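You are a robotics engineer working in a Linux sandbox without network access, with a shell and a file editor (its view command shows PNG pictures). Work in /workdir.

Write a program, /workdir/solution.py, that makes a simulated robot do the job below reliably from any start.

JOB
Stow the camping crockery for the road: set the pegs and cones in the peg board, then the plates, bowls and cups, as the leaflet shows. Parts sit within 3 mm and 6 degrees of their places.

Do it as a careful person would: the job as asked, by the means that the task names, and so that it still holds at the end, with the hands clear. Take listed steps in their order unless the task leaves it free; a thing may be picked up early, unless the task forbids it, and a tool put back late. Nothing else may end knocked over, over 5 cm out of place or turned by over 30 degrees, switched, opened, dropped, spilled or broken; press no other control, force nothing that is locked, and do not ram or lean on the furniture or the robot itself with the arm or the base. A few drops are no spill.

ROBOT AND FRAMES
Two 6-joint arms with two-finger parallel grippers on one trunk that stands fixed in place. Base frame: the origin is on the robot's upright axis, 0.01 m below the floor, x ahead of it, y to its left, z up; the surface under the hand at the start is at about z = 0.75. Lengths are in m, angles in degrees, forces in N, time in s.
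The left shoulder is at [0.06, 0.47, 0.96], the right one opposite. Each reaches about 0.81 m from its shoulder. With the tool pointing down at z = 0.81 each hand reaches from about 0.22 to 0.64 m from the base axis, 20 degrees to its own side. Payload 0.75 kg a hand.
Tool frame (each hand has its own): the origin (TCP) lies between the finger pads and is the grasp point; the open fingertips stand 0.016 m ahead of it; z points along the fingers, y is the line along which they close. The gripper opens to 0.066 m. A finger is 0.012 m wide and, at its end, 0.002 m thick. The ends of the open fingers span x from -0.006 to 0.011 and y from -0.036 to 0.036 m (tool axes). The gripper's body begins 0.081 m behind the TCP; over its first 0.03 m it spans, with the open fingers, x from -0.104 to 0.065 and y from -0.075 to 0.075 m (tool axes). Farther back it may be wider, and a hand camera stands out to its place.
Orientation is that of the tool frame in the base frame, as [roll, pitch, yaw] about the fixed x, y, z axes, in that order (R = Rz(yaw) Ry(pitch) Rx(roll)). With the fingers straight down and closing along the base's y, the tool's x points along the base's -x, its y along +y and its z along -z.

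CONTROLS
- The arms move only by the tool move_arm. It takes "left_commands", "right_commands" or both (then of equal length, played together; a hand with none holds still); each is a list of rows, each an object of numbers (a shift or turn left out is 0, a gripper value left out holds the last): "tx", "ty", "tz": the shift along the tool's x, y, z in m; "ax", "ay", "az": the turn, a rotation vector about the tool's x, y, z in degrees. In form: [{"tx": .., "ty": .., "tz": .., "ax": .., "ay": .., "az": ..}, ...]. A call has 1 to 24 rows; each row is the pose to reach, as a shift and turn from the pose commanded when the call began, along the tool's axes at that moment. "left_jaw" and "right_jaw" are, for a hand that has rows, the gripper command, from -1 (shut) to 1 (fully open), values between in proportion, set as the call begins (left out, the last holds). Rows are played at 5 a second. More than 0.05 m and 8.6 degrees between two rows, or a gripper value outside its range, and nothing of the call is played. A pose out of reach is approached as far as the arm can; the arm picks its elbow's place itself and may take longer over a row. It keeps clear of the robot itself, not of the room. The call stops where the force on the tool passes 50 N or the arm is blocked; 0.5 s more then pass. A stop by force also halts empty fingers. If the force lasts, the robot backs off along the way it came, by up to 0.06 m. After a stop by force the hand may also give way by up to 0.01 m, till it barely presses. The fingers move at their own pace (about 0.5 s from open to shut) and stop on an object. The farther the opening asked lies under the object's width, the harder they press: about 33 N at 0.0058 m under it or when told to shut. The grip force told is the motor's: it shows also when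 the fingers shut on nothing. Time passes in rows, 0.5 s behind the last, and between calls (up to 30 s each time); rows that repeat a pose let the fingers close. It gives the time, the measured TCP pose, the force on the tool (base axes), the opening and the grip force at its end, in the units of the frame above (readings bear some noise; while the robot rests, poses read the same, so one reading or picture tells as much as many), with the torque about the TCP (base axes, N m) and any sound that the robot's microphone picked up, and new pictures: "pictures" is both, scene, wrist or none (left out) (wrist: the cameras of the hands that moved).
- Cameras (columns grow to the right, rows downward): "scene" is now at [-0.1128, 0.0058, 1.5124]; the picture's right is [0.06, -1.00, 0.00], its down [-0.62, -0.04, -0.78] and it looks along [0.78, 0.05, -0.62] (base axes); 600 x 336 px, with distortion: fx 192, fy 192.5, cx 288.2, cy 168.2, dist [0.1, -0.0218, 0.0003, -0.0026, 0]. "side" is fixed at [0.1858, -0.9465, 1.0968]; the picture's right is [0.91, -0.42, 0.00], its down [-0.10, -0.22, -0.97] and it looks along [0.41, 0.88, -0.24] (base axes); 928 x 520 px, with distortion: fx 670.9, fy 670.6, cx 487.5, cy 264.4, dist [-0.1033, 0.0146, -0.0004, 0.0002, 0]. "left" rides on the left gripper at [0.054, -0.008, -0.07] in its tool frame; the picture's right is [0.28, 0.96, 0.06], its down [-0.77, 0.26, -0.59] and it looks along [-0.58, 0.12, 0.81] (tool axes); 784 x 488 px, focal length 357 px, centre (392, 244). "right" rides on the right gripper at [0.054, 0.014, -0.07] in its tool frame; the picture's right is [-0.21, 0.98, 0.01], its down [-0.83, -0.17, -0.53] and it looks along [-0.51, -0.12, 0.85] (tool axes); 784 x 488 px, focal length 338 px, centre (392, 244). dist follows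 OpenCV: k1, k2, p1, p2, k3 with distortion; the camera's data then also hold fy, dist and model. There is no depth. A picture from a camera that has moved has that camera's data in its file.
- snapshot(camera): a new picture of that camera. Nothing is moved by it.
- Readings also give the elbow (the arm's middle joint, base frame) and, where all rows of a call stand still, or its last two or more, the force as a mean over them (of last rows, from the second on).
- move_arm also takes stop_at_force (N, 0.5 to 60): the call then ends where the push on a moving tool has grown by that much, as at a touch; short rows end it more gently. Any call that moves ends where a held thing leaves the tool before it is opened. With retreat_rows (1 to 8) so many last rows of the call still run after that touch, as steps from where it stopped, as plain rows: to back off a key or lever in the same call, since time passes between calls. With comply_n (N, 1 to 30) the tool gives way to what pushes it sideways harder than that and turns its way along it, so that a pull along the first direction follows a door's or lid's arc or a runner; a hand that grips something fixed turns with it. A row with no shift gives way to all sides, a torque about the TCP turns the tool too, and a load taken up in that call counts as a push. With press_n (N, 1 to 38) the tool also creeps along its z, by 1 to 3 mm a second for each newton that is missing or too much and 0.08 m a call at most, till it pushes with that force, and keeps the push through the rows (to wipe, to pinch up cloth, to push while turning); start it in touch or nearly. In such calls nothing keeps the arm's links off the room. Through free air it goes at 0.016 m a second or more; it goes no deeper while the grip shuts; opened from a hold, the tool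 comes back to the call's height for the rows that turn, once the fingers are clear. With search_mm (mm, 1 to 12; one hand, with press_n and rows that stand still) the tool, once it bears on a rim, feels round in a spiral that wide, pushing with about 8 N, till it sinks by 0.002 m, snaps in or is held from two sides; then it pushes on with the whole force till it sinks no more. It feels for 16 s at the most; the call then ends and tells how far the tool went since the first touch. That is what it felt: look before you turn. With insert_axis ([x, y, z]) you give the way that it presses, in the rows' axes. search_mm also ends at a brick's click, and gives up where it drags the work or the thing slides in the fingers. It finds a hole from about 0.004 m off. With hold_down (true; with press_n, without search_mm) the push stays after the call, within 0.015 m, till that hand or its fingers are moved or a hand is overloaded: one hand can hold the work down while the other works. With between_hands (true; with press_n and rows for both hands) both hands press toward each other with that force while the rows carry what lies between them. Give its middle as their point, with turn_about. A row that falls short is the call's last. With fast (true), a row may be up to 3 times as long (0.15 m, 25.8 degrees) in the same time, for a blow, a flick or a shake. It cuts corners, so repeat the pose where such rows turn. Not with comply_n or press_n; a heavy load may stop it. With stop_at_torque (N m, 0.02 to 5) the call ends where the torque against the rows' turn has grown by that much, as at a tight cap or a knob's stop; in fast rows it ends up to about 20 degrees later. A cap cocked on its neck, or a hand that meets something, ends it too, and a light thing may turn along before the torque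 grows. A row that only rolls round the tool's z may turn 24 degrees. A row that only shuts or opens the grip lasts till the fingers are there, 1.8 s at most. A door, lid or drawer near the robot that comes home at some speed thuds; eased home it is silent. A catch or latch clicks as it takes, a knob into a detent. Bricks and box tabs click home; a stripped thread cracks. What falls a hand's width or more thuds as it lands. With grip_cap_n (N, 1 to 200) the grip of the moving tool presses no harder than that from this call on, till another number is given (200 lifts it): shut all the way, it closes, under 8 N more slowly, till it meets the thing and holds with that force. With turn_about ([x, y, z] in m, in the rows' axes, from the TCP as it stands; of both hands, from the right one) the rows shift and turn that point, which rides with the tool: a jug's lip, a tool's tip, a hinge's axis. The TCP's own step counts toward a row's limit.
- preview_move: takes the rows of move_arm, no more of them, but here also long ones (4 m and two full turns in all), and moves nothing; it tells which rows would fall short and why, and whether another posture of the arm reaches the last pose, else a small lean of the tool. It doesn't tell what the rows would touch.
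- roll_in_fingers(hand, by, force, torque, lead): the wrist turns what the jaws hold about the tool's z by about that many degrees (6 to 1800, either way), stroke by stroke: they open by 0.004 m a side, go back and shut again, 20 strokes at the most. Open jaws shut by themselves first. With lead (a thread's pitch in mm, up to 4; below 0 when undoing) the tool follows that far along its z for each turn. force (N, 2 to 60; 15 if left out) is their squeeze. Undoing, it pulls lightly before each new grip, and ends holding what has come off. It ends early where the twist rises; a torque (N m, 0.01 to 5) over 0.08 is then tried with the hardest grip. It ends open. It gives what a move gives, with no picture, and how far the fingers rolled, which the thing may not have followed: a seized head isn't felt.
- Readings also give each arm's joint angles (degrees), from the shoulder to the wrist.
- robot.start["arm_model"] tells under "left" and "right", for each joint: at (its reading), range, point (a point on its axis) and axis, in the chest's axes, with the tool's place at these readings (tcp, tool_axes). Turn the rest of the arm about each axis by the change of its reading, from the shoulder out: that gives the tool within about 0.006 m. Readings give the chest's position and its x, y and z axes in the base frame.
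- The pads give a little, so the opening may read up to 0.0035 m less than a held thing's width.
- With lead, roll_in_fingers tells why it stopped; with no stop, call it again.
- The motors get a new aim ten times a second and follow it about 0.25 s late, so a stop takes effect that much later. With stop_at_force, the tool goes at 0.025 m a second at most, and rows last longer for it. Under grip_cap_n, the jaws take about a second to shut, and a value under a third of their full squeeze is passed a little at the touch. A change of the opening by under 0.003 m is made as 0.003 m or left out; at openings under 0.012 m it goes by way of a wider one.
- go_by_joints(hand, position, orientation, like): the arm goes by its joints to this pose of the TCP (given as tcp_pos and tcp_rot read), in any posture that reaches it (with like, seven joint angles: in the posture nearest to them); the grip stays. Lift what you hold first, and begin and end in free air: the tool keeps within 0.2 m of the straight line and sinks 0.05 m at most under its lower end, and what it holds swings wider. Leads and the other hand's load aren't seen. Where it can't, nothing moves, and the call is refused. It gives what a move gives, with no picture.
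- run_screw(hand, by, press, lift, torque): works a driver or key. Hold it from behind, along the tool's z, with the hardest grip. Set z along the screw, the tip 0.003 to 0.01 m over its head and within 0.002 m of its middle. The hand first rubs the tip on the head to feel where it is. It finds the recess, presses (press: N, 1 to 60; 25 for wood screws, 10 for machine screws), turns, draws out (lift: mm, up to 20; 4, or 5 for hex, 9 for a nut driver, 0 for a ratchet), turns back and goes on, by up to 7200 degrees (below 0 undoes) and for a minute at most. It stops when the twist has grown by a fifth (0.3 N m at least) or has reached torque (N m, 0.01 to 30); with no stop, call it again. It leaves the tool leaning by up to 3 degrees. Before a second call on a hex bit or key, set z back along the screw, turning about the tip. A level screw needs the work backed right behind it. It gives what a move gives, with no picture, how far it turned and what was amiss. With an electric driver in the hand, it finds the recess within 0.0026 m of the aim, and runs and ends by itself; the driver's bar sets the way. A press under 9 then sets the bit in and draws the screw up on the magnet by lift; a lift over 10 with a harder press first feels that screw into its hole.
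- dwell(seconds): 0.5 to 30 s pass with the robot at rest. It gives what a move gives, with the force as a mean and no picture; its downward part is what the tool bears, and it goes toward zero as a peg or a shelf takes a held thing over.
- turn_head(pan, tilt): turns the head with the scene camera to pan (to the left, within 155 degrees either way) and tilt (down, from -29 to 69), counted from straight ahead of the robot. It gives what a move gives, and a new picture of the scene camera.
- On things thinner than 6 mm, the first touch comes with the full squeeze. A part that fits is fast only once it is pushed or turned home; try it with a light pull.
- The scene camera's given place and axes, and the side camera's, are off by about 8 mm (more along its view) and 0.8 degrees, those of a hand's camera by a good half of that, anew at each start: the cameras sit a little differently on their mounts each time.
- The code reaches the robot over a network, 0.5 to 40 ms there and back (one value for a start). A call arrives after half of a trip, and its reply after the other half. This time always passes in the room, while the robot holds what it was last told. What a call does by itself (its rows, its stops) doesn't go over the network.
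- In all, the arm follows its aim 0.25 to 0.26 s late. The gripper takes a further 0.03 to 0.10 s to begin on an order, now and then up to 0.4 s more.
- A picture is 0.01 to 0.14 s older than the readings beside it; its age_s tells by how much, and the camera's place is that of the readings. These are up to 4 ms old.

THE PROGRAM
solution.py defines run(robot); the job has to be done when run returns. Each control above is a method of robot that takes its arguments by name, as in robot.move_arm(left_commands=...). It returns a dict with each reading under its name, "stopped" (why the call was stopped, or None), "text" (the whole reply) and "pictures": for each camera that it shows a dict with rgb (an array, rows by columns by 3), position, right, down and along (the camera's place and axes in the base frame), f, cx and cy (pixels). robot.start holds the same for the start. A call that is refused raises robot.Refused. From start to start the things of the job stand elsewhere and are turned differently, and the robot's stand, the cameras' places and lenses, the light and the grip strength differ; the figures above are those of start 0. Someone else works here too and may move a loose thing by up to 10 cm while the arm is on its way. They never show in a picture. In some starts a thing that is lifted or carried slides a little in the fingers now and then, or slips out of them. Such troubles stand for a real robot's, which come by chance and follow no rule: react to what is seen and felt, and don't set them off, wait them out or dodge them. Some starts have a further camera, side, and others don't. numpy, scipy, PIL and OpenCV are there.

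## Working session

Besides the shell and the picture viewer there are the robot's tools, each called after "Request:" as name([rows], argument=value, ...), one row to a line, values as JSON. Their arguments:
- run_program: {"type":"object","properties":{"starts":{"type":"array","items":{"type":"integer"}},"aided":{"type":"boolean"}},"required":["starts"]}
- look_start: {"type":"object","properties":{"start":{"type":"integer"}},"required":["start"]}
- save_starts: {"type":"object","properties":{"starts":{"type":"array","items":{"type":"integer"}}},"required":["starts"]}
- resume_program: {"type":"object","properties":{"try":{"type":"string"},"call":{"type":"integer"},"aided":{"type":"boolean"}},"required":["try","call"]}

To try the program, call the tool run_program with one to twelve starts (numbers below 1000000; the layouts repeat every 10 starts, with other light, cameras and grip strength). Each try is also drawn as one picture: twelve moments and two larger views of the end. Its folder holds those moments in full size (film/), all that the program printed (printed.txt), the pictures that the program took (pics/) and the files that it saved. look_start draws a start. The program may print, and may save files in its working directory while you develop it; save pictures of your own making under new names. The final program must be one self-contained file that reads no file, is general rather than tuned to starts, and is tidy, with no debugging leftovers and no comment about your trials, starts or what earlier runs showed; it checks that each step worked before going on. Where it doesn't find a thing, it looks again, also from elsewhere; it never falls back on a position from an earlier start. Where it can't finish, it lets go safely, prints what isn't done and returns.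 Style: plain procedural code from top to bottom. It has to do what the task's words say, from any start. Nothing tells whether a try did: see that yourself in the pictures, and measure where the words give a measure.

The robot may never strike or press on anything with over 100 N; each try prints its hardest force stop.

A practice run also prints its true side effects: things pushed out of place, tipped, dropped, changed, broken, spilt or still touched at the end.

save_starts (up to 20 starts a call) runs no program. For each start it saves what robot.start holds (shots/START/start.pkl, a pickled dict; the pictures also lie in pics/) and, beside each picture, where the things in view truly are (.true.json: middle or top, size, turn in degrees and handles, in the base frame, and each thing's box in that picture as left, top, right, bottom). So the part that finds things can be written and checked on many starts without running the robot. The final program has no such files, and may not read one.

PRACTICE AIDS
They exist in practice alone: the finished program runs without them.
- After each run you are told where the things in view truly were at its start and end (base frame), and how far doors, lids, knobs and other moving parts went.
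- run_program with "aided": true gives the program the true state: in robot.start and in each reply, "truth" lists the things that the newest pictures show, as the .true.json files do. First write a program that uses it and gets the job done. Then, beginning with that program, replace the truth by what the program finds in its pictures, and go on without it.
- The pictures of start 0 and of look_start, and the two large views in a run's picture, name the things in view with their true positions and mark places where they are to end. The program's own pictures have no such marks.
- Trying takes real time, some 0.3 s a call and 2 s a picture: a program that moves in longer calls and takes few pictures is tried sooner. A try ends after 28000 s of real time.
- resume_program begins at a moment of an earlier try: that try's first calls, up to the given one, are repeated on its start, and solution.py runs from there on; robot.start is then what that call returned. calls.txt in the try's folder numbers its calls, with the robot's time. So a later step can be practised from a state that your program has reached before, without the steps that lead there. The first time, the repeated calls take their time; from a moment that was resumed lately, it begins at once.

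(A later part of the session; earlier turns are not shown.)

```bash
cd /workdir && cat src/c_see.py src/d_things.py
```

```text
# ---------------------------------------------------------------- pictures

def camera_frame(picture):
    axes = Rotation.from_matrix(np.c_[picture['right'], picture['down'], picture['along']]).as_matrix()
    return frame(picture['position'], axes)


def project(view, points, pose=None):
    pose = view.pose if pose is None else pose
    local = (points - pose[:3, 3]) @ pose[:3, :3]
    return local[..., :2] / np.maximum(local[..., 2:], 1e-3) * view.f + view.centre


def on_level(view, pixels, height):
    rays = np.c_[(pixels - view.centre) / view.f, np.ones(len(pixels))] @ view.pose[:3, :3].T
    return view.pose[:3, 3] + rays * (height - view.pose[2, 3]) / np.minimum(rays[:, 2:], -1e-3)


def sample(image, pixels, outside=0):
    """The image's values at pixel positions given in an array of any shape."""
    flat = np.clip(pixels.reshape(-1, 2), -9, 9999).astype(np.float32)
    padded = np.r_[flat, np.zeros((1024 - len(flat) % 1024, 2), np.float32)].reshape(-1, 1024, 2)
    values = cv2.remap(image, padded, None, cv2.INTER_LINEAR, borderValue=(outside,) * 4)
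    return values.reshape((-1,) + image.shape[2:])[:len(flat)].reshape(pixels.shape[:-1] + image.shape[2:])


def finger_points(points, gap, side):
    return (points + [0, gap / 2, 0]) * [1, side, 1]


def fill_hull(mask, pixels, value):
    cv2.fillConvexPoly(mask, cv2.convexHull(np.clip(pixels, -20000, 20000).round().astype(np.int32)), value)


def hand_view(w, arm, picture):
    view = Record(arm=arm, rgb=picture['rgb'].astype(np.float32), f=picture['f'], joints=arm.joints,
                  centre=np.array([picture['cx'], picture['cy']]) - 0.5, pose=arm.pose @ arm.mount, maps={})
    clear = np.ones(view.rgb.shape[:2], np.float32)
    for each in w.arms:
        for points in [finger_points(part, each.gap, side) for side in (-1, 1) for part in (FINGER_END, FINGER_ROOT)]:
            points = transform(each.pose, points)
            if each is arm or transform(inv(view.pose), points)[:, 2].min() > 0.01:
                fill_hull(clear, project(view, points), 0)
    view.clear = cv2.erode(clear, np.ones((7, 7)), borderValue=0)
    return view


def snapshot(w, arm):
    return hand_view(w, arm, w.robot.snapshot(camera=arm.name)['pictures'][arm.name])


def find_edges(image, pixels, normals, reach):
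    """How far along each normal the strongest nearby edge lies, and its strength."""
    steps = np.arange(-reach - 1.5, reach + 1.6, 0.5)
    line = pixels[:, None] + steps[:, None] * normals[:, None]
    along = normals[:, None, ::-1] * [1, -1]
    profile = sum(sample(image, line + k * along) for k in (-1.2, 0, 1.2)) / 3
    slope = norm((profile[:, 3:] - profile[:, :-3]).reshape(len(pixels), len(steps) - 3, -1), axis=2) / 1.5
    places = (steps[3:] + steps[:-3])[1:-1] / 2
    before, here, after = slope[:, :-2], slope[:, 1:-1], slope[:, 2:]
    peaks = here * ((here >= before) & (here > after))
    best = np.arange(len(pixels)), np.argmax(np.sqrt(peaks) * (1 - 0.6 * (places / reach) ** 2), axis=1)
    bend = np.minimum(before[best] - 2 * here[best] + after[best], -1e-6)
    return places[best[1]] + np.clip(0.25 * (before[best] - after[best]) / bend, -0.25, 0.25), peaks[best]


def pixel_motion(view, points, shifts):
    """How the points' pixels move (points, 2, ways) when they are shifted in several ways (points, ways, 3)."""
    local = ((points - view.pose[:3, 3]) @ view.pose[:3, :3])[:, None]
    change = shifts @ view.pose[:3, :3]
    depth = np.maximum(local[..., 2:], 1e-3)
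    return (view.f * (change[..., :2] - local[..., :2] * change[..., 2:] / depth) / depth).transpose(0, 2, 1)


def rigid_shifts(points, pivot, axes=np.eye(3)):
    """The points' shifts for a unit move along, and a unit turn about, each of the axes (rows)."""
    return np.concatenate([np.broadcast_to(axes, (len(points), 3, 3)), np.cross(axes, (points - pivot)[:, None])], 1)


# ---------------------------------------------------------------- the board and calibration

def hole_places(board, scale, holes=HOLES):
    holes = np.array(holes, float)
    return transform(board, PITCH * scale * np.c_[holes[:, 1] - 1.5, 2.5 - holes[:, 0], np.zeros(len(holes))])


def hole_place(w, hole):
    return hole_places(w.board, w.scale, [hole])[0]


def dark_spots(view, height):
    """The centres of hole-sized dark spots in wood at the given height."""
    red = cv2.GaussianBlur(view.rgb[:, :, 0], (0, 0), 0.7)
    around = cv2.morphologyEx(red, cv2.MORPH_CLOSE, np.ones((45, 45)))
    contours, _ = cv2.findContours((red < 0.62 * around).astype(np.uint8), cv2.RETR_LIST, cv2.CHAIN_APPROX_NONE)
    spots = []
    for contour in contours:
        x, y, width, tall = cv2.boundingRect(contour)
        box = np.s_[max(y - 3, 0):y + tall + 3, max(x - 3, 0):x + width + 3]
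        if not 7 <= len(contour) <= 220 or view.clear[box].mean() < 0.9 or min(x, y) < 3:
            continue
        patch = view.rgb[box]
        ring = np.r_[patch[0], patch[-1], patch[:, 0], patch[:, -1]]
        wood = np.median(ring, axis=0)
        if wood[0] < 1.1 * wood[2] or wood[1] < 0.45 * wood[0] or ring[:, 0].min() < 0.7 * wood[0]:
            continue
        if cv2.contourArea(contour) < 0.85 * cv2.contourArea(cv2.convexHull(contour)) - 2:
            continue
        darkness = np.clip((0.8 - red[box] / wood[0]) / 0.3, 0, 1)
        moments = cv2.moments(darkness)
        if moments['m00'] < 5:
            continue
        pixel = np.array([moments['m10'], moments['m01']]) / moments['m00'] + [x - 3, y - 3]
        corners = on_level(view, pixel + np.array([[0, 0], [1, 0], [0, 1]]), height)
        area = moments['m00'] * norm(np.cross(corners[1] - corners[0], corners[2] - corners[0]))
        if 0.5 < area / (np.pi * HOLE_RADIUS ** 2) < 2.2:
            spots.append(pixel)
    return np.array(spots).reshape(-1, 2)


def number_holes(view, spots, height):
    """Number the spots of an empty board by where their lattice ends: (hole indices, pixels) or None."""
    places, members = on_level(view, spots, height)[:, :2], np.zeros(len(spots), bool)
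    for seed in places:
        steps = [places[np.argmin(norm(places - seed - step, axis=1))] - seed for step in ([0, -PITCH], [PITCH, 0])]
        if max(norm(steps[0] - [0, -PITCH]), norm(steps[1] - [PITCH, 0])) > 0.6 * PITCH or abs(np.linalg.det(steps)) < 1e-3:
            continue
        cells = (places - seed) @ inv(steps)
        for span in (1.5, 2.5, 3.5, 5.5, 5.5):
            good = (norm(cells - cells.round(), axis=1) < 0.17) & (np.abs(cells).max(1) < span)
            mapping = np.linalg.lstsq(np.c_[places, np.ones(len(places))][good], cells[good].round(), rcond=None)[0]
            cells = places @ mapping[:2] + mapping[2]
        if good.sum() > members.sum():
            members, lattice = good, cells[good].round()
    if members.sum() < 8 or (np.ptp(lattice, axis=0) < 2).any():
        return None
    to_picture, scores = cv2.findHomography(lattice, spots[members], cv2.RANSAC, 2)[0], {}
    if to_picture is None:
        return None
    for hole in HOLES:
        window = np.median(lattice, axis=0).round() - hole + HOLES
        shown = sample(view.clear, cv2.perspectiveTransform(window[None], to_picture)[0]) > 0.9
        found = norm(window[:, None] - lattice, axis=2).min(1) < 0.5
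        scores[tuple(window[0])] = found.sum() - 0.7 * (shown & ~found).sum()
    second, first = sorted(scores, key=scores.get)[-2:]
    cells = (lattice - first).astype(int)
    inside = ((cells >= 0) & (cells <= HOLES[-1])).all(1)
    return (cells[inside] @ [1, 6], spots[members][inside]) if scores[first] > scores[second] + 1.5 else None


def fit_camera(view, points, pixels, doubt):
    """The camera pose that shows the points at the pixels, what they tell of it, and the misfits."""
    fitted, total = Record(**vars(view)), np.zeros(6)
    prior = np.diag(np.repeat([doubt, doubt / 0.25], 3) ** -2.0)
    for round_ in range(7):
        misfit = pixels - project(fitted, points)
        slopes = -pixel_motion(fitted, points, rigid_shifts(points, fitted.pose[:3, 3], fitted.pose[:3, :3].T))
        weights = 1 / (0.25 ** 2 + (norm(misfit, axis=1) ** 2 / 4 if round_ > 1 else np.zeros(len(points))))
        told = np.einsum('n,nai,naj->ij', weights, slopes, slopes)
        total += np.linalg.solve(told + prior, np.einsum('n,nai,na->i', weights, slopes, misfit) - prior @ total)
        fitted.pose = view.pose @ small_move(total)
    return fitted.pose, told, norm(pixels - project(fitted, points), axis=1)


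def near_grid(w, view, spots, slack):
    """Pair spots with holes that are expected within slack of them: (hole indices, pixels) or None."""
    if len(spots) < 2:
        return None
    holes = hole_places(w.board, w.scale)
    gaps = (holes[None] - on_level(view, spots, w.board[2, 3])[:, None])[..., :2]
    shifts = gaps[norm(gaps, axis=2) < slack]
    if len(shifts) < 2:
        return None
    width = max(0.003, slack / 3)
    shift = shifts[np.argmax(np.exp(-(norm(shifts[:, None] - shifts, axis=2) / width) ** 2).sum(1))]
    distances = norm(gaps - shift, axis=2) / width
    for limit in (6, 3, 1.5):
        good, nearest = distances.min(1) < 1, distances.argmin(1)
        if good.sum() < 2:
            return None
        pose = fit_camera(view, holes[nearest[good]], spots[good], slack / 3)[0]
        distances = norm(project(view, holes, pose)[None] - spots[:, None], axis=2) / limit
    good = distances.min(1) < 1
    return (distances.argmin(1)[good], spots[good]) if good.sum() >= 2 else None


def find_finger_edges(arm, views):
    """The camera's lens, points on the open fingers' outline, where they are seen, and the outline's normals."""
    brightest = np.max([view.rgb.mean(2) for view in views], axis=0)
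    points, normals = [], []
    for side in (-1, 1):
        corners = finger_points(FINGER_END, OPENING, side)
        for a, b, first, last in ((0, 1, 0.3, 0.7), (1, 5, 0.12, 0.55), (2, 6, 0.1, 0.5)):
            along = unit(np.diff(project(views[0], corners[[a, b]], arm.mount), axis=0)[0])
            points += [corners[a] + part * (corners[b] - corners[a]) for part in np.linspace(first, last, 6)]
            normals += [[along[1], -along[0]]] * 6
    points, normals = np.array(points), np.array(normals)
    pixels = project(views[0], points, arm.mount)
    offsets, strengths = find_edges(brightest, pixels, normals, 14)
    good = strengths > 0.5 * np.median(strengths)
    return Record(f=views[0].f, centre=views[0].centre), points[good], (pixels + offsets[:, None] * normals)[good], normals[good]


CALIBRATION_DOUBT = np.r_[DEG * np.array([1.2, 0.3, 0.3, 3, 1.5, 3]), [0.003, 0.003, 0.005], [0.5 * DEG] * 3, [0.002] * 3]


def calibrate(w):
    """Fit the board's place and scale, the joints' zero errors and the cameras' mounts to all sightings."""
    def apply(x):
        w.board, w.scale = frame(x[:3], rotation(UP * x[3])), x[4]
        for arm, own in zip(w.arms, x[5:].reshape(2, -1) * CALIBRATION_DOUBT):
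            arm.offsets, arm.mount, arm.base_shift = own[:6], arm.given_mount @ small_move(own[6:12]), own[12:]

    def misfit(x):
        apply(x)
        parts = [x[5:], [(x[2] - TABLE_Z - BOARD_THICKNESS) / 0.01, (x[4] - 1) / 0.06]]
        for arm in w.arms:
            for seen in arm.sightings:
                camera = w.board @ frame(seen.on_board[:3, 3] * w.scale, seen.on_board[:3, :3])
                parts.append(seen.weight @ as_six(inv(camera) @ true_pose(arm, seen.joints) @ arm.mount))
            if arm.finger_edges:
                lens, points, pixels, normals = arm.finger_edges
                parts.append(((project(lens, points, arm.mount) - pixels) * normals).sum(1))
        return np.concatenate(parts)

    fit = least_squares(misfit, w.calibration, loss='soft_l1', f_scale=3, x_scale='jac', max_nfev=40)
    w.calibration = fit.x
    w.fit = fit  #DEV
    apply(fit.x)
    for arm in w.arms:
        arm.pose = true_pose(arm, arm.joints)


def sight_board(w, arm, view):
    """Add a picture of the board to the calibration, if its holes can be told apart."""
    spots = dark_spots(view, w.board[2, 3])
    match = near_grid(w, view, spots, 0.024) if len(arm.sightings) > 3 else number_holes(view, spots, w.board[2, 3])
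    if match is None or len(match[0]) < 5:
        print('no match', arm.name, len(spots))  #DEV
        return
    pose, told, misfit = fit_camera(view, hole_places(w.board, w.scale)[match[0]], match[1], 0.1)
    if np.median(misfit) < 0.6:
        on_board = inv(w.board) @ pose
        on_board[:3, 3] /= w.scale
        spread = inv(told + 100 * np.eye(6)) + np.diag(np.repeat([0.25 * MM, 0.05 * DEG], 3) ** 2)
        if not any(each.sightings for each in w.arms):
            w.calibration[:4] = as_six(view.pose @ inv(on_board))[[0, 1, 2, 5]]
        arm.sightings.append(Record(joints=view.joints, on_board=on_board, weight=np.linalg.cholesky(inv(spread)).T))
        calibrate(w)
    print('sight', arm.name, len(spots), len(match[0]), 'misfit %.2f' % np.median(misfit), 'off', as_six(inv(view.pose) @ pose) / [MM, MM, MM, DEG, DEG, DEG])  #DEV


# ---------------------------------------------------------------- finding the parts

# Each part's outer profile (radius, height) as it is stowed, from the face that it rests on.
PROFILES = {'peg': [(6.1, 0), (6.1, 65.4), (2.6, 70.3)], 'cone': [(21.8, 0), (21.8, 12), (16.9, 36)],
            'plate': [(54.7, 0), (69.9, 25.6)], 'bowl': [(29.2, 0), (46.8, 47.2)], 'cup': [(30.7, 0), (24.7, 71.1)]}
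FLOORS = {'plate': (51.7, 3.9), 'bowl': (26.6, 4.2)}
HUES = {'teal': (175, 40), 'orange': (21, 18), 'red': (5, 19), 'yellow': (43, 17), 'blue': (220, 30)}
KIT = {'teal': ('plate', 2), 'orange': ('bowl', 2), 'red': ('cup', 1), 'yellow': ('cup', 1), 'blue': ('cup', 1),
       'grey': ('cone', 3), 'white': ('peg', 8)}
RESTING_TILTS = {'peg': (0, 75, 90, 90, 105), 'cone': (0, 38, 101, 101, 180), 'plate': (0, 0, 12, 30),
                 'bowl': (0, 0, 20, 70), 'cup': (0, 20, 95, 95)}
NESTING = {'plate': 0.007, 'bowl': 0.0102}
FAINT = 15
STANDING = np.array([1, 1, 0.1, 0, 0, 0])
SLIDING = np.array([1, 1, 1, 0, 0, 0])
LOOSE = np.array([3 * MM] * 3 + [4 * DEG] * 3)


def profile(w, thing):
    return MM * w.scale * np.array(PROFILES[thing.kind])


def outline(w, thing, view, poses, count):
    """Points on the part's visible edges at each pose, their pixels and the edges' normals."""
    shape = profile(w, thing)
    eye = np.einsum('nji,nj->ni', poses[:, :3, :3], view.pose[:3, 3] - poses[:, :3, 3])
    facing, distance = np.arctan2(eye[:, 1:2], eye[:, :1]), norm(eye[:, :2], axis=1, keepdims=True) + 1e-6
    spacing = (2 * shape[-1, 1] + np.pi * (shape[0, 0] + 2 * shape[-1, 0])) / count
    points, tangents, halves = [], [], []

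    def on_shape(angle, radius, height):
        return np.stack(np.broadcast_arrays(radius * np.cos(angle), radius * np.sin(angle), height), -1)

    for low, high in zip(shape, shape[1:]):
        rise = high - low
        halves.append(np.arccos(np.clip((low[0] + rise[0] * (eye[:, 2:] - low[1]) / rise[1]) / distance, -1, 1)))
< truncated lines 291-336 >
...tion > (0.15 if centre > 90 else 0.5))
        view.maps[colour] = mask.astype(np.uint8)
    return view.maps[colour]


def edge_map(view):
    """Each pixel's edge direction as a doubled angle's cosine and sine, faded where the edge is faint."""
    if 'edges' not in view.maps:
        soft = cv2.GaussianBlur(view.rgb, (0, 0), 0.9)
        across, down = cv2.Sobel(soft, -1, 1, 0) / 8, cv2.Sobel(soft, -1, 0, 1) / 8
        parts = np.dstack([(across ** 2 - down ** 2).sum(2), (2 * across * down).sum(2), (across ** 2 + down ** 2).sum(2)])
        parts = cv2.GaussianBlur(parts, (0, 0), 0.8)
        view.maps['edges'] = parts[..., :2] / (parts[..., 2:] + FAINT)
    return view.maps['edges']


def skin(w, thing, pose, margin=0.0):
    """Points all over the part's side."""
    shape = profile(w, thing)
    heights = np.linspace(0, shape[-1, 1], 7)
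    return surface(np.c_[np.interp(heights, shape[:, 1], shape[:, 0]) + margin, heights], pose)


def open_to_view(w, view, thing, pose):
    """Where neither the fingers nor a nearer part cover a part at this pose."""
    mask, eye, own = view.clear.copy(), view.pose[:3, 3], skin(w, thing, pose)
    for other in w.things:
        if other is not thing and other.pose is not None:
            points = skin(w, other, other.pose, 1.5 * MM)
            offset = points.mean(0) - own.mean(0)
            if norm(offset[:2]) < 0.012 or points[:, 2].min() > own[:, 2].max() or points[:, 2].max() < own[:, 2].mean():
                nearer = offset[2] > 0
            else:
                nearer = norm((points.mean(0) - eye)[:2]) < norm((own.mean(0) - eye)[:2])
            ahead = points[(points - eye) @ view.pose[:3, 2] > 0.003]
            if nearer and len(ahead):
                fill_hull(mask, project(view, ahead), 0)
    return mask


def showing(w, thing, views, pose):
    """The views that show most of a part at this pose from near by."""
    chosen = []
    for view in views:
        _, pixels, normals = (each[0] for each in outline(w, thing, view, pose[None], 40))
        edge = norm(normals, axis=1)
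        if sample(open_to_view(w, view, thing, pose), pixels) @ edge > 0.55 * edge.sum() and norm((view.pose - pose)[:3, 3]) < 0.5:
            chosen.append(view)
    return chosen


def likeness(w, thing, views, poses):
    """From 0 to 1, how well the views show the part's outline and colour at each pose."""
    if len(poses) > 3000:
        return np.concatenate([likeness(w, thing, views, some) for some in np.array_split(poses, len(poses) // 2000 + 1)])
    shape = profile(w, thing)
    core = surface(np.array([shape[0] * 0.6 + [0, 0.2 * shape[-1, 1]], shape[-1] * [0.6, 0.85]]), np.eye(4), 5)
    core = core @ poses[:, :3, :3].transpose(0, 2, 1) + poses[:, None, :3, 3]
    total, weight = np.zeros(len(poses)), np.full(len(poses), 0.15)
    for view in views:
        mask = open_to_view(w, view, thing, poses[0]) if len(poses) == 1 else view.clear
        pixels = project(view, core)
        shown = sample(mask, pixels)
        coloured = (sample(colour_map(view, thing.colour), pixels) * shown).sum(1) / (shown.sum(1) + 0.01)
        shown, likely = shown.mean(1), coloured > 0.45
        if likely.any():
            _, pixels, normals = outline(w, thing, view, poses[likely], 36)
            seen = sample(mask, pixels) * norm(normals, axis=2)
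            doubled = np.stack([normals[..., 0] ** 2 - normals[..., 1] ** 2, 2 * normals.prod(2)], 2)
            along = np.maximum((sample(edge_map(view), pixels) * doubled).sum(2), 0) ** 2
            shown[likely] = seen.sum(1) / (norm(normals, axis=2).sum(1) + 0.01)
            total[likely] += (shown ** 2 * coloured)[likely] * (along * seen).sum(1) / (seen.sum(1) + 0.01)
        weight += shown ** 2
    return total / weight


def fit_part(w, thing, views, pose, doubt, reaches=(8, 5, 3, 2, 2), axes=np.eye(3), pivot=None):
    """Move the pose till the outline lies on the views' edges; gives it and the share of the outline that does."""
    total, start = np.zeros(6), pose
    pivot = pose[:3, 3] if pivot is None else pivot
    masks = [open_to_view(w, view, thing, pose) for view in views]
    prior = np.diag(np.maximum(doubt, 1e-6) ** -2.0)
    for reach in reaches:
        slopes, offsets, firm = [], [], []
        for view, mask in zip(views, masks):
            points, pixels, normals = (each[0] for each in outline(w, thing, view, pose[None], 110))
            seen = sample(mask, pixels) * norm(normals, axis=1) > 0.9
            if seen.sum() > 8:
                offset, strength = find_edges(view.rgb, pixels[seen], normals[seen], reach)
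                motion = pixel_motion(view, points[seen], rigid_shifts(points[seen], pivot + total[:3] @ axes, axes))
                slopes.append(np.einsum('na,nai->ni', normals[seen], motion))
                offsets.append(offset)
                firm.append(strength ** 2 / (strength ** 2 + 25))
        if not slopes:
            return start, 0.0
        slopes, offsets, firm, step = np.concatenate(slopes), np.concatenate(offsets), np.concatenate(firm), np.zeros(6)
        for width in (reach, reach / 2, reach / 3):
            weighted = slopes.T * firm / (1 + ((offsets - slopes @ step) / width) ** 2) ** 2 / 2
            step = np.linalg.solve(weighted @ slopes + prior, weighted @ offsets - prior @ total)
        total += step
        pose = shifted(turn_about(pivot, total[3:] @ axes) @ start, total[:3] @ axes)
    return pose, np.sum((np.abs(offsets - slopes @ step) < 1.3) & (firm > 0.4)) / max(len(firm), 24)


def best_fit(w, thing, views, starts, doubt, enough=0.84, **options):
    """Fit from one starting pose after another, till enough of the outline lies on edges."""
    best = starts[0], 0.0
    for start in starts:
        fit = fit_part(w, thing, views, start, doubt, (12, 8, 5, 3, 2, 2), **options)
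        if fit[1] > best[1] + 0.04:
            best = fit
        if best[1] > enough:
            break
    return best


def landmarks(w, view):
    """The holes, pegs and cones that a view shows on the board: their places in the board's frame, and their pixels."""
    holes, spots = near_grid(w, view, dark_spots(view, w.board[2, 3]), 0.011) or ([], [])
    points, pixels = list(hole_places(w.board, w.scale)[holes]), list(spots)
    for thing in w.things if len(holes) < 8 else []:
        if thing.place and thing.kind in PINNED:
            pose, share = fit_part(w, thing, [view], thing.place.pose, SLIDING * 1.5 * MM, (6, 3, 2))
            if share > 0.85:
                points.append(middle(w, thing, thing.place.pose))
                pixels.append(project(view, middle(w, thing, pose)))
    view.fix = '%d+%d' % (len(holes), len(points) - len(holes))  #DEV
    return transform(inv(w.board), np.reshape(points, (-1, 3))), np.reshape(pixels, (-1, 2))


def over_board(w, places):
    return (np.abs(transform(inv(w.board), places)[..., :2]) < BOARD_HALF * w.scale).all(-1)


def move_board(w, motion):
    """The board lies loose: take its places and what is on it along when it has moved."""
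    for thing in w.things:
        if thing.pose is not None and not thing.holder and over_board(w, thing.pose[:3, 3]):
            thing.pose = motion @ thing.pose
    for place in w.places + w.spare_holes:
        place.pose = motion @ place.pose
    w.board = motion @ w.board


def anchored(w, views):
    """Let the board follow what the views show of it, then correct each view's pose by the board."""
    for view in views:
        view.pose = true_pose(view.arm, view.joints) @ view.arm.mount
    sighted = [(view, points, pixels) for view in views for points, pixels in [landmarks(w, view)] if len(points)]
    told, pull = np.diag(np.array([0.9 * MM, 0.9 * MM, 0.2 * DEG]) ** -2), np.zeros(3)
    for view, points, pixels in sighted:
        places = transform(w.board, points)
        slopes = pixel_motion(view, places, rigid_shifts(places, w.board[:3, 3])[:, [0, 1, 5]])
        weight = 1 / (1.5 + len(points))
        told += weight * np.einsum('nai,naj->ij', slopes, slopes)
        pull += weight * np.einsum('nai,na->i', slopes, pixels - project(view, places))
    x, y, turn = np.linalg.solve(told, pull)
    move_board(w, shifted(turn_about(w.board[:3, 3], UP * turn), [x, y, 0]))
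    for view, points, pixels in sighted:
        before = view.pose  #DEV
        view.pose = fit_camera(view, transform(w.board, points), pixels, 0.0008)[0]
        c = transform(w.board, points).mean(0); view.fix += str(six(transform(view.pose @ inv(before), c) - c))  #DEV
    return views


def both_views(w):
    return anchored(w, [snapshot(w, arm) for arm in w.arms])


def level_under(w, places):
    """The height of the table, or of the board or a holder on it, under each place."""
    on_holder = (norm(places[:, None, :2] - np.reshape(w.sockets, (-1, 2)), axis=2) < 0.034).any(1)
    return w.board[2, 3] - BOARD_THICKNESS * w.scale * ~(on_holder | over_board(w, places))


def spread_poses(low, high, count, height):
    """About count upright poses, spread evenly between two corners."""
    step = np.sqrt(np.subtract(high, low).prod() / count)
    x, y = np.meshgrid(np.arange(low[0], high[0], step), np.arange(low[1], high[1], step))
    poses = np.tile(np.eye(4), (x.size, 1, 1))
    poses[:, :3, 3] = np.c_[x.ravel(), y.ravel(), np.full(x.size, height)]
    return poses


def best_poses(poses, scores, count, apart):
    chosen, scores = [], scores.copy()
    while len(chosen) < count and scores.max() > 0.1:
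        chosen.append(poses[scores.argmax()])
        scores[norm(poses[:, :2, 3] - chosen[-1][:2, 3], axis=1) < apart] = 0
    return np.array(chosen)


def coarser(view, factor):
    rgb, clear = (cv2.resize(image, None, fx=1 / factor, fy=1 / factor, interpolation=cv2.INTER_AREA) for image in (view.rgb, view.clear))
    return Record(rgb=rgb, clear=clear, pose=view.pose, f=view.f / factor, centre=(view.centre + 0.5) / factor - 0.5, maps={})


def resting_poses(w, thing, places):
    """A pose in which the part may stand or lie, with its middle over each of the places."""
    shape, count = profile(w, thing), len(places)
    tilts, headings = w.random.choice(RESTING_TILTS[thing.kind], count) * DEG, w.random.uniform(0, 2 * np.pi, count)
    poses = np.tile(np.eye(4), (count, 1, 1))
    poses[:, :3, :3] = Rotation.from_euler('ZY', np.c_[headings, tilts]).as_matrix()
    poses[:, :2, 3] = places[:, :2] - poses[:, :2, 2] * shape[-1, 1] / 2
    lifts = 0.04 * w.random.random(count) ** 4
    poses[:, 2, 3] = level_under(w, places) + lifts + (np.c_[np.sin(tilts), -np.cos(tilts)] @ shape.T).max(1)
    return poses


def jiggled(w, thing, poses, size):
    shape = profile(w, thing)
    moves = np.tile(np.eye(4), (len(poses), 1, 1))
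    moves[:, :3, :3] = Rotation.from_rotvec(w.random.normal(0, size / norm(shape[-1] * [1, 0.5]), (len(poses), 3))).as_matrix()
    moves[:, :3, 3] = w.random.normal(0, size, (len(poses), 3)) + (UP - moves[:, :3, 2]) * shape[-1, 1] / 2
    return poses @ moves


def is_another(w, thing, poses):
    """Which of the poses are those of a like part that is known, or have been ruled out."""
    likes = [other for other in w.things + w.ruled_out if other.colour == thing.colour and other.pose is not None and other is not thing]
    known = np.reshape([middle(w, other) for other in likes], (-1, 3))
    middles = poses[:, :3, 3] + poses[:, :3, 2] * profile(w, thing)[-1, 1] / 2
    room = [0.03, 0.03, 0.55 * NESTING[thing.kind]] if thing.kind in DISHES else 0.012
    return (norm((middles[:, None] - known) / room, axis=2) < 1).any(1)


def finding(w, thing, views, pose, doubt):
    """How clearly the views show the part, ends and all, near this pose, and the pose that fits best."""
    pose, share = fit_part(w, thing, views, pose, doubt, (4, 3, 2, 2))
    if share < 0.72:
        return 0, pose
    score, *beside = (likeness(w, thing, views, (pose @ frame(UP * along))[None])[0] for along in (0, -0.009, 0.009))
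    print('  cand', thing.colour, six(pose[:3, 3]), pose[:3, 2], '%.3f %.2f %.2f' % (share * (score - max(beside)), score, share))  #DEV
    return share * (score - max(beside)) * (score > 0.3), pose


def seek_standing(w, thing, views, low, high):
    """Findings of such parts, upright, between two corners."""
    poses, findings = spread_poses(low, high, 60000, w.board[2, 3]), []
    if thing.kind not in PINNED:
        poses[:, 2, 3] = level_under(w, poses[:, :3, 3])
    scores = likeness(w, thing, views, poses) * ~is_another(w, thing, poses)
    for pose in best_poses(poses, scores, 45 if thing.kind == 'peg' else 10, 0.012):
        near = spread_poses(pose[:2, 3] - 3 * MM, pose[:2, 3] + 3 * MM, 64, pose[2, 3])
        findings.append(finding(w, thing, views, near[likeness(w, thing, views, near).argmax()], STANDING * 3 * MM))
    return findings


def seek_fallen(w, thing, views, centre, reach):
    """Findings of such parts in any attitude round a place, sought from coarse to fine."""
    poses = resting_poses(w, thing, centre + w.random.uniform(-reach, reach, (30000, 3)))
    for factor in (4, 4, 3, 2, 2, 1, 1):
        shown = [coarser(view, min(factor, 2) if thing.kind == 'peg' else factor) for view in views]
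        scores = sum(likeness(w, thing, [view], poses) for view in shown)
        best = best_poses(poses, scores * ~is_another(w, thing, poses), 20 + 10 * factor, 0.012 if thing.kind == 'peg' else 0.006)
        if not len(best):
            return []
        poses = np.r_[best, jiggled(w, thing, np.repeat(best, 100, 0), factor * 0.8 * MM)]
    return [finding(w, thing, views, pose, LOOSE) for pose in best if len(showing(w, thing, views, pose)) > 1]


def likely_place(w, thing):
    """Where a missing part last was, or else where its likes are."""
    likes = [other.pose[:3, 3] for other in w.things if other.kind == thing.kind and other.pose is not None]
    return np.mean(likes or [w.board[:3, 3]], axis=0) if thing.last is None else thing.last


def one_of_each_missing(w):
    return list({thing.colour: thing for thing in w.things if thing.pose is None}.values())


def adopt(w, colour, findings, least=0.02):
    """Give the missing parts of that colour the poses of the clearest findings, one for each spot."""
    clearer = []
    for clarity, pose in sorted(findings, key=first_of, reverse=True):
        missing = [thing for thing in w.things if thing.colour == colour and thing.pose is None]
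        if not missing or clarity < least:
            return
        thing = min(missing, key=lambda each: norm(likely_place(w, each) - pose[:3, 3]))
        spot = middle(w, thing, pose)
        if all(norm(spot - other) > 0.022 for other in clearer) and not is_another(w, thing, pose[None])[0]:
            thing.pose = pose
            print('  adopt', colour, six(pose[:3, 3]), pose[:3, 2], '%.3f' % clarity)  #DEV
            if thing.kind in PINNED and pose[2, 2] > 0.99:
                w.sockets.append(pose[:2, 3])
        clearer.append(spot)
```

```bash
cd /workdir && cat src/e_plan.py src/f_survey.py
```

```text
# ---------------------------------------------------------------- keeping clear

def box_points(low, high, counts):
    return np.stack(np.meshgrid(*map(np.linspace, low, high, counts)), -1).reshape(-1, 3)


def hand_points(arm, gap):
    """Points over the fingers, the gripper's body and its camera, in the tool frame."""
    finger = np.concatenate([np.linspace(part[:4], part[4:], 6) for part in (FINGER_END, FINGER_ROOT[[0, 1, 2, 3, 4, 6, 5, 7]])])
    finger = np.concatenate([finger, (finger[:, ::2] + finger[:, 1::2]) / 2], 1).reshape(-1, 3)
    camera = arm.given_mount[:3, 3] + box_points([-0.006, -0.011, -0.02], [0.018, 0.011, 0.003], (3, 3, 3))
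    return np.r_[finger_points(finger, gap, 1), finger_points(finger, gap, -1), camera,
                 box_points([-0.025, -0.075, -0.1], [0.028, 0.075, -0.078], (4, 9, 2)),
                 box_points([-0.035, -0.035, -0.23], [0.035, 0.035, -0.11], (3, 3, 5)),
                 box_points([-0.106, -0.023, -0.142], [-0.05, 0.023, -0.095], (4, 3, 3))]


def distance_to(shape, pose, points):
    """How far the points lie outside a turned shape."""
    local = transform(inv(pose), points)
    section = np.stack([norm(local[..., :2], axis=-1), local[..., 2]], -1)
    corners = np.r_[[[0, 0]], shape, [[0, shape[-1, 1]]]]
    sides = np.diff(corners, axis=0)
    offsets = section[..., None, :] - corners[:-1]
    depth = (offsets * unit(sides[:, ::-1] * [1, -1])).sum(-1).max(-1)
    along = np.clip((offsets * sides).sum(-1) / (sides ** 2).sum(-1), 0, 1)
    return np.where(depth < 0, depth, norm(offsets - along[..., None] * sides, axis=-1).min(-1))


def partner(w, arm):
    return w.arms[arm is w.arms[0]]


def swept_points(arm, poses, gap, load=np.zeros((0, 3))):
    points = np.r_[hand_points(arm, gap), load]
    return np.concatenate([transform(pose, points) for pose in poses])


def gap_between(points, others):
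    return cKDTree(others).query(points, distance_upper_bound=0.06)[0].min()


def gap_to_parts(w, points, spared=()):
    low, least = points[points[:, 2] < w.board[2, 3] + 0.13], 0.03
    for thing in w.things:
        if thing.pose is not None and not thing.holder and all(thing is not each for each in spared):
            shape = profile(w, thing)
            near = low[norm(low - middle(w, thing), axis=1) < norm(shape.max(0) * [1, 0.5]) + least]
            if len(near):
                least = min(least, distance_to(shape, thing.pose, near).min())
    return least


def posture(arm, pose):
    """The joints for a pose, and how awkward they are: 0 at ease, infinite out of reach."""
    wrist = wrist_offset(arm, pose)
    if not 0.19 < norm(wrist[:2]) <= norm(wrist) < REACH:
        return None, np.inf
    azimuth, rise, bend = np.arctan2(wrist[1], wrist[0]), np.arcsin(wrist[2] / norm(wrist)), np.arccos(norm(wrist) / 0.606)
    turn = (tool_pose(wrist, azimuth, np.pi / 2 + rise - bend)[:3, :3].T @ pose[:3, :3])
    twist = np.arctan(turn[1, 2] * turn[0, 2] / (turn[0, 2] ** 2 + 1e-3 * (abs(turn[1, 2]) < 0.03) + 1e-9))
    turn = rotation(-UP * twist) @ turn
    joints = np.array([azimuth, 78.7 * DEG - rise - bend, 11.3 * DEG + 2 * bend, twist,
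                       np.arctan2(turn[0, 2], turn[2, 2]), np.arctan2(turn[1, 0], turn[1, 1])])
    joints = joints * [-arm.side, 1, 1, -arm.side, 1, -arm.side] - arm.offsets
    if (np.abs(joints - arm.limits.mean(1)) > np.diff(arm.limits)[:, 0] / 2 - 4 * DEG).any() or abs(twist) > 75 * DEG:
        return None, np.inf
    strain = max(0, norm(wrist) - 0.555) / 0.03, max(0, 0.27 - norm(wrist)) / 0.08, twist / (45 * DEG), joints[5] / (250 * DEG)
    return joints, np.square(strain).sum()


def crowding(w, arm, poses, gap, spared=()):
    """0 where the hand keeps well clear of the parts and the table at these poses, 7 where it touches."""
    points = swept_points(arm, poses, gap)
    fingertips = np.tile(hand_points(arm, gap)[:, 2] > -0.02, len(poses))
    room = min(gap_to_parts(w, points, spared), (points[:, 2] + 0.011 * fingertips - level_under(w, points)).min())
    return (max(0, 0.013 - room) / 0.005) ** 2


def cheapest(options, further_cost):
    """The (cost, option) pair that costs least once the further cost is added."""
    best = np.inf, None
    for cost, option in sorted(options, key=first_of):
        if cost < best[0]:
            best = min(best, (cost + further_cost(option), option), key=first_of)
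    return best


def load_points(w, arm):
    if not arm.held:
        return np.zeros((0, 3))
    shape = profile(w, arm.held)
    underside = [[HOLE_RADIUS, -PIN * w.scale]] if arm.held.kind in PINNED else np.outer([0.3, 0.65], shape[0])
    return np.r_[surface(np.array(underside), arm.grip), skin(w, arm.held, arm.grip)]


def route(w, arm, final):
    """A path to the final joints, on the lowest way that keeps clear of the parts."""
    goal, load = true_pose(arm, final), load_points(w, arm)
    for level in w.board[2, 3] + np.arange(0.05, 0.27, 0.015):
        ends = [shifted(pose, UP * max(0, level - pose[2, 3])) for pose in (arm.pose, goal)]
        first, last = (joints_for(arm, within_reach(arm, end), near) for end, near in zip(ends, (arm.joints, final)))
        count = int(norm(pose_error(*ends) / np.repeat([0.03, 0.11], 3))) + 2
        points = swept_points(arm, [true_pose(arm, joints) for joints in np.linspace(first, last, 3 * count)], arm.gap, load)
        if gap_to_parts(w, points) > 0.014 and points[:, 2].min() > w.board[2, 3] + 0.016:
            break
    across = [first + (last - first) * (1 - np.cos(angle)) / 2 for angle in np.linspace(0, np.pi, count + 1)[1:]]
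    return line_path(arm, arm.joints, ends[0]) + across + line_path(arm, last, goal)


def park(w, arm, at_most=1.0):
    """Go to the hand's resting place, or at most so far toward it."""
    rest = tool_pose([0.32, 0.47 * arm.side, 1.03], 0, 0)
    distance = norm(rest[:3, 3] - arm.pose[:3, 3])
    if distance > 0.03:
        follow(w, arm, route(w, arm, arm.joints + min(1, at_most / distance) * (posture(arm, rest)[0] - arm.joints)))


def travel(w, arm, goal, yielding=None):
    """Go to the goal; while the hands would meet, the yielding one (else the other one) first draws back."""
    other, seed = partner(w, arm), posture(arm, goal)[0]
    if seed is None:
        raise Trouble('a place is out of reach')
    for _ in range(6):
        path = route(w, arm, joints_for(arm, goal, seed))
        points = swept_points(arm, [true_pose(arm, joints) for joints in path], arm.gap, load_points(w, arm))
        if gap_between(points, swept_points(other, [other.pose], other.gap, load_points(w, other))) > 0.03:
            return follow(w, arm, path)
        park(w, yielding or other, 0.12)
    raise Trouble('the other hand is in the way')


def look_at(w, arm, point, distance=0.27, tilt=22, turn=0, passing=()):
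    """Aim the hand's camera at a point, from where nothing stands between them and clear of the other hand and the poses that it passes."""
    def hindrance(pose):
        sight = np.linspace(point, (pose @ arm.mount)[:3, 3], 50)
        gaps = [distance_to(profile(w, thing), thing.pose, sight) for thing in w.things if thing.pose is not None and not thing.holder]
        near = gap_between(swept_points(arm, [pose], OPENING), avoid) < 0.045
        return sum(3 * (gap.min() < 0.012 < gap[0]) for gap in gaps) + 50 * near + crowding(w, arm, [pose], OPENING)

    other, options = partner(w, arm), []
    avoid = swept_points(other, [other.pose, *passing], OPENING, load_points(w, other))
    for swing, lean, far in product(range(-60, 61, 12), range(-20, 50, 8), distance + np.array([0, 0.04, 0.09, 0.16])):
        pose = tool_pose(point, bearing(arm, point) + swing * DEG, lean * DEG)
        pose = shifted(pose, point - transform(pose @ arm.mount, far * unit(np.array([0, -0.2, 1]))))
        if pose[2, 3] > w.board[2, 3] + 0.1:
            options.append((((swing - turn) / 30) ** 2 + ((lean - tilt) / 20) ** 2 + (far - distance) / 0.06 + posture(arm, pose)[1], pose))
    cost, pose = cheapest(options, hindrance)
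    if cost > 50:
        print('cannot look')  #DEV
        return False
    if arm.gap < 0.06 and not arm.held:
        set_jaw(w, arm, OPENING, 1)
    if norm(pose_error(pose, arm.pose) * [1, 1, 1, 0.2, 0.2, 0.2]) > 0.015:
        travel(w, arm, pose, yielding=arm)
    return True


# ---------------------------------------------------------------- the leaflet and the first look

def plan_in_panel(view, corners):
    """Read a four-cornered drawing as the board from above: how sure the reading is, and each colour's hole."""
    board = np.float32([[-175, 120], [175, 120], [175, -126], [-175, -126]])
    to_picture = cv2.getPerspectiveTransform(board, corners.astype(np.float32))
    angles = np.arange(24) * np.pi / 12

    def ring(radius):
        points = (np.array(HOLES)[:, None] - [2.5, 1.5]) * PITCH / MM + radius * np.c_[np.cos(angles), np.sin(angles)]
        return np.log(sample(view.rgb, cv2.perspectiveTransform(points, to_picture)) + 12)

    wood = np.median(ring(37)[:6].reshape(-1, 3), axis=0)
    marks = {'teal': (55, [-1, 1, 0], 0.25), 'orange': (38, [1, -1, 0], 0.17), 'blue': (14, [-1, 0, 0], 0.4),
             'red': (14, [1, -1, 0], 0.33), 'yellow': (14, [1, 1, 0], 0.3)}
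    plan, sureness, free = {}, 1, np.ones(len(HOLES))
    for colour, (radius, channels, least) in marks.items():
        shares = ((ring(radius) - wood) @ channels > least).mean(1) * free
        plan[colour] = HOLES[shares.argmax()]
        sureness = min(sureness, shares.max() - np.sort(shares)[-2] * (radius < 20))
        free *= norm(np.subtract(HOLES, plan[colour]), axis=1) * PITCH / MM > 1.5 * radius
    return sureness, plan


def plans_in_view(view):
    soft = cv2.GaussianBlur(view.rgb, (0, 0), 0.8)[:, :, 1:].mean(2)
    drawn = soft < 0.72 * cv2.dilate(cv2.erode(soft, np.ones((3, 3))), np.ones((41, 41)))
    plans = []
    for contour in cv2.findContours(cv2.morphologyEx(drawn.astype(np.uint8), cv2.MORPH_OPEN, np.ones((3, 3))), cv2.RETR_LIST, cv2.CHAIN_APPROX_SIMPLE)[0]:
        hull = cv2.convexHull(contour)
        corners = cv2.approxPolyDP(hull, 0.025 * cv2.arcLength(hull, True), True)[:, 0]
        if len(corners) == 4 and 1200 < cv2.contourArea(hull) < 60000:
            rays = np.c_[(corners - view.centre) / view.f, np.ones(4)] @ view.pose[:3, :3].T
            spread = rays[:, 1:] / rays[:, :1] - np.mean(rays[:, 1:] / rays[:, :1], axis=0)
            plans.append(plan_in_panel(view, corners[np.argsort(np.arctan2(spread[:, 1], spread[:, 0]) % (2 * np.pi))]))
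    return plans


# Camera stations for the survey: x and outward y from the board's middle, z, azimuth inward, tilt, roll.
STATIONS = [(-0.16, 0.13, 1.05, 10, 0, 0), (-0.20, 0.14, 0.98, 30, 22, 0), (-0.10, 0.06, 0.90, 40, 25, 0),
            (-0.17, 0.02, 0.95, 5, 15, 0), (-0.03, 0.20, 0.98, 65, 10, 20), (-0.13, 0.27, 1.04, 15, -10, 0),
            (-0.12, 0.11, 1.00, 20, 5, -60), (0.0, 0.24, 1.04, 15, 5, 0)]


def survey(w, arm):
    """Look at the board and at this arm's side of the table from several stations, calibrating on the way."""
    views = []
    for x, y, z, azimuth, tilt, roll in STATIONS:
        position = [w.board[0, 3] + x, w.board[1, 3] + arm.side * y, z]
        move(w, arm, within_reach(arm, tool_pose(position, -arm.side * azimuth * DEG, tilt * DEG, arm.side * roll * DEG), 0.58))
        views.append(snapshot(w, arm))
        sight_board(w, arm, views[-1])
    if len(arm.sightings) < 3:
        raise Trouble('the peg board was not found')
    for _ in range(2):
        arm.finger_edges = find_finger_edges(arm, views)
        calibrate(w)
    return views


def read_leaflet(w, views):
    """Which hole each colour belongs at; the leaflet stands behind the board."""
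    for y in (0.2, -0.2, 0.05, -0.05, 0.35, -0.35, 0):
        plans = [plan for view in views for sureness, plan in plans_in_view(view) if sureness > 0.7]
        if plans:
            return max(plans, key=plans.count)
        arm = w.arms[y < 0]
        views = [snapshot(w, arm) for far in (0.3, 0.42) if look_at(w, arm, transform(w.board, np.array([0.24, y, 0.04])), far, 44)]
    raise Trouble('the leaflet could not be read')


def first_look(w):
    """Calibrate, find the parts and read the leaflet."""
    views = []
    park(w, w.arms[1])
    for arm in w.arms:
        views += survey(w, arm)
        park(w, arm)
    anchored(w, views)
    for thing in one_of_each_missing(w):
        findings = []
        for arm in w.arms:
            right, left = sorted([w.board[1, 3], 0.54 * arm.side])
            findings += seek_standing(w, thing, [view for view in views if view.arm is arm], [0.2, right], [0.85, left])
        adopt(w, thing.colour, findings)
    return read_leaflet(w, views)


def make_world(robot):
    w = Record(robot=robot, arms=[make_arm(robot.start, name) for name in ('left', 'right')], scale=1.0, sockets=[], ruled_out=[],
               places=[], spare_holes=[], random=np.random.default_rng(0), board=frame([0.51, -0.01, TABLE_Z + BOARD_THICKNESS]))
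    w.calibration = np.r_[w.board[:3, 3], 0, 1, np.zeros(2 * len(CALIBRATION_DOUBT))]
    w.things = [Record(kind=kind, colour=colour, pose=None, holder=None, place=None, last=None, sought=False)
                for colour, (kind, count) in KIT.items() for _ in range(count)]
    return w


# ---------------------------------------------------------------- looking again

def nearer_arm(w, point):
    return w.arms[int(point[1] < 0)]


def look_round(w, arm, point, distance=0.3):
    """Views of a place from three sides, with the other hand out of the way."""
    other = partner(w, arm)
    if norm((other.pose[:3, 3] - point)[:2]) < 0.3:
        park(w, other, 0.3)
    return [snapshot(w, arm) for turn, tilt in ((-40, 25), (0, -5), (40, 25)) if look_at(w, arm, point, distance, tilt, turn)]


def find_board(w, views):
    """Find the board by its free holes, however far it has been pushed."""
    spots = np.reshape([spot for view in views for spot in on_level(view, dark_spots(view, w.board[2, 3]), w.board[2, 3])], (-1, 3))
    filled = [thing.place.hole for thing in w.things if thing.place]
    holes, best = hole_places(w.board, w.scale, [hole for hole in HOLES if hole not in filled]), (6, np.eye(4))
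    for turn in range(-35, 36) if len(spots) else []:
        turning = turn_about(w.board[:3, 3], UP * turn * DEG)
        shifts = (spots[:, None] - transform(turning, holes)).reshape(-1, 3)
        votes = cKDTree(shifts).query_ball_point(shifts, 0.003, return_length=True) - norm(shifts, axis=1) / 0.025 - abs(turn) / 10
        best = max(best, (votes.max(), shifted(turning, shifts[votes.argmax()])), key=first_of)
    print('  board', LOG.n, len(spots), best[0], six(pose_error(best[1] @ w.board, w.board)))  #DEV
    if norm(transform(best[1], holes) - holes, axis=1).max() > 0.005:
        move_board(w, best[1])
    return anchored(w, views)


def check_parts(w, views):
    """Measure anew the parts that at least two of the views show well; one that isn't there is lost."""
    for thing in w.things:
        chosen = [] if thing.pose is None or thing.holder else showing(w, thing, views, thing.pose)
        if len(chosen) > 1:
            shifts = [[0, 0, 0], [0, 0, 7], [0, 0, 14], [-5, 0, 0], [5, 0, 0], [0, -5, 0], [0, 5, 0]]
            pose, share = best_fit(w, thing, chosen, [shifted(thing.pose, shift) for shift in MM * np.array(shifts)], LOOSE)
            print('  check', thing.colour, thing.place and thing.place.hole, len(chosen), six(pose[:3, 3] - (thing.place or thing).pose[:3, 3]), 'lean %.1f' % (np.arccos(pose[2, 2]) / DEG), '%.2f' % fit_part(w, thing, chosen, thing.pose, LOOSE / 4, (3, 2))[1], '%.2f' % share)  #DEV
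            if share > 0.8:
                thing.pose = pose
            elif fit_part(w, thing, chosen, thing.pose, LOOSE / 4, (3, 2))[1] < 0.42:
                lose(thing)


def find_again(w, thing):
    """Look for a part where it is likely to be, then farther and farther off."""
    likely = np.r_[likely_place(w, thing)[:2], w.board[2, 3]]
    stations = [np.array([x, y, w.board[2, 3]]) for x in (0.3, 0.5, 0.7) for y in np.arange(-0.4, 0.41, 0.2)]
    for station in sorted([likely] + stations, key=lambda each: norm(each - likely)):
        views = anchored(w, look_round(w, nearer_arm(w, station), station))
        check_parts(w, views)
        for each in one_of_each_missing(w):
            adopt(w, each.colour, seek_standing(w, each, views, station[:2] - 0.15, station[:2] + 0.15))
        if thing.pose is None:
            adopt(w, thing.colour, seek_fallen(w, thing, views, station, 0.15), 0.04)
        if thing.pose is not None:
            [mark(w, v, thing, thing.pose, 'f%d' % i) for i, v in enumerate(views)]; print('  again', LOG.n, thing.colour, six(thing.pose[:3, 3] - likely), thing.pose[:3, 2])  #DEV
            return
    thing.sought = True
```

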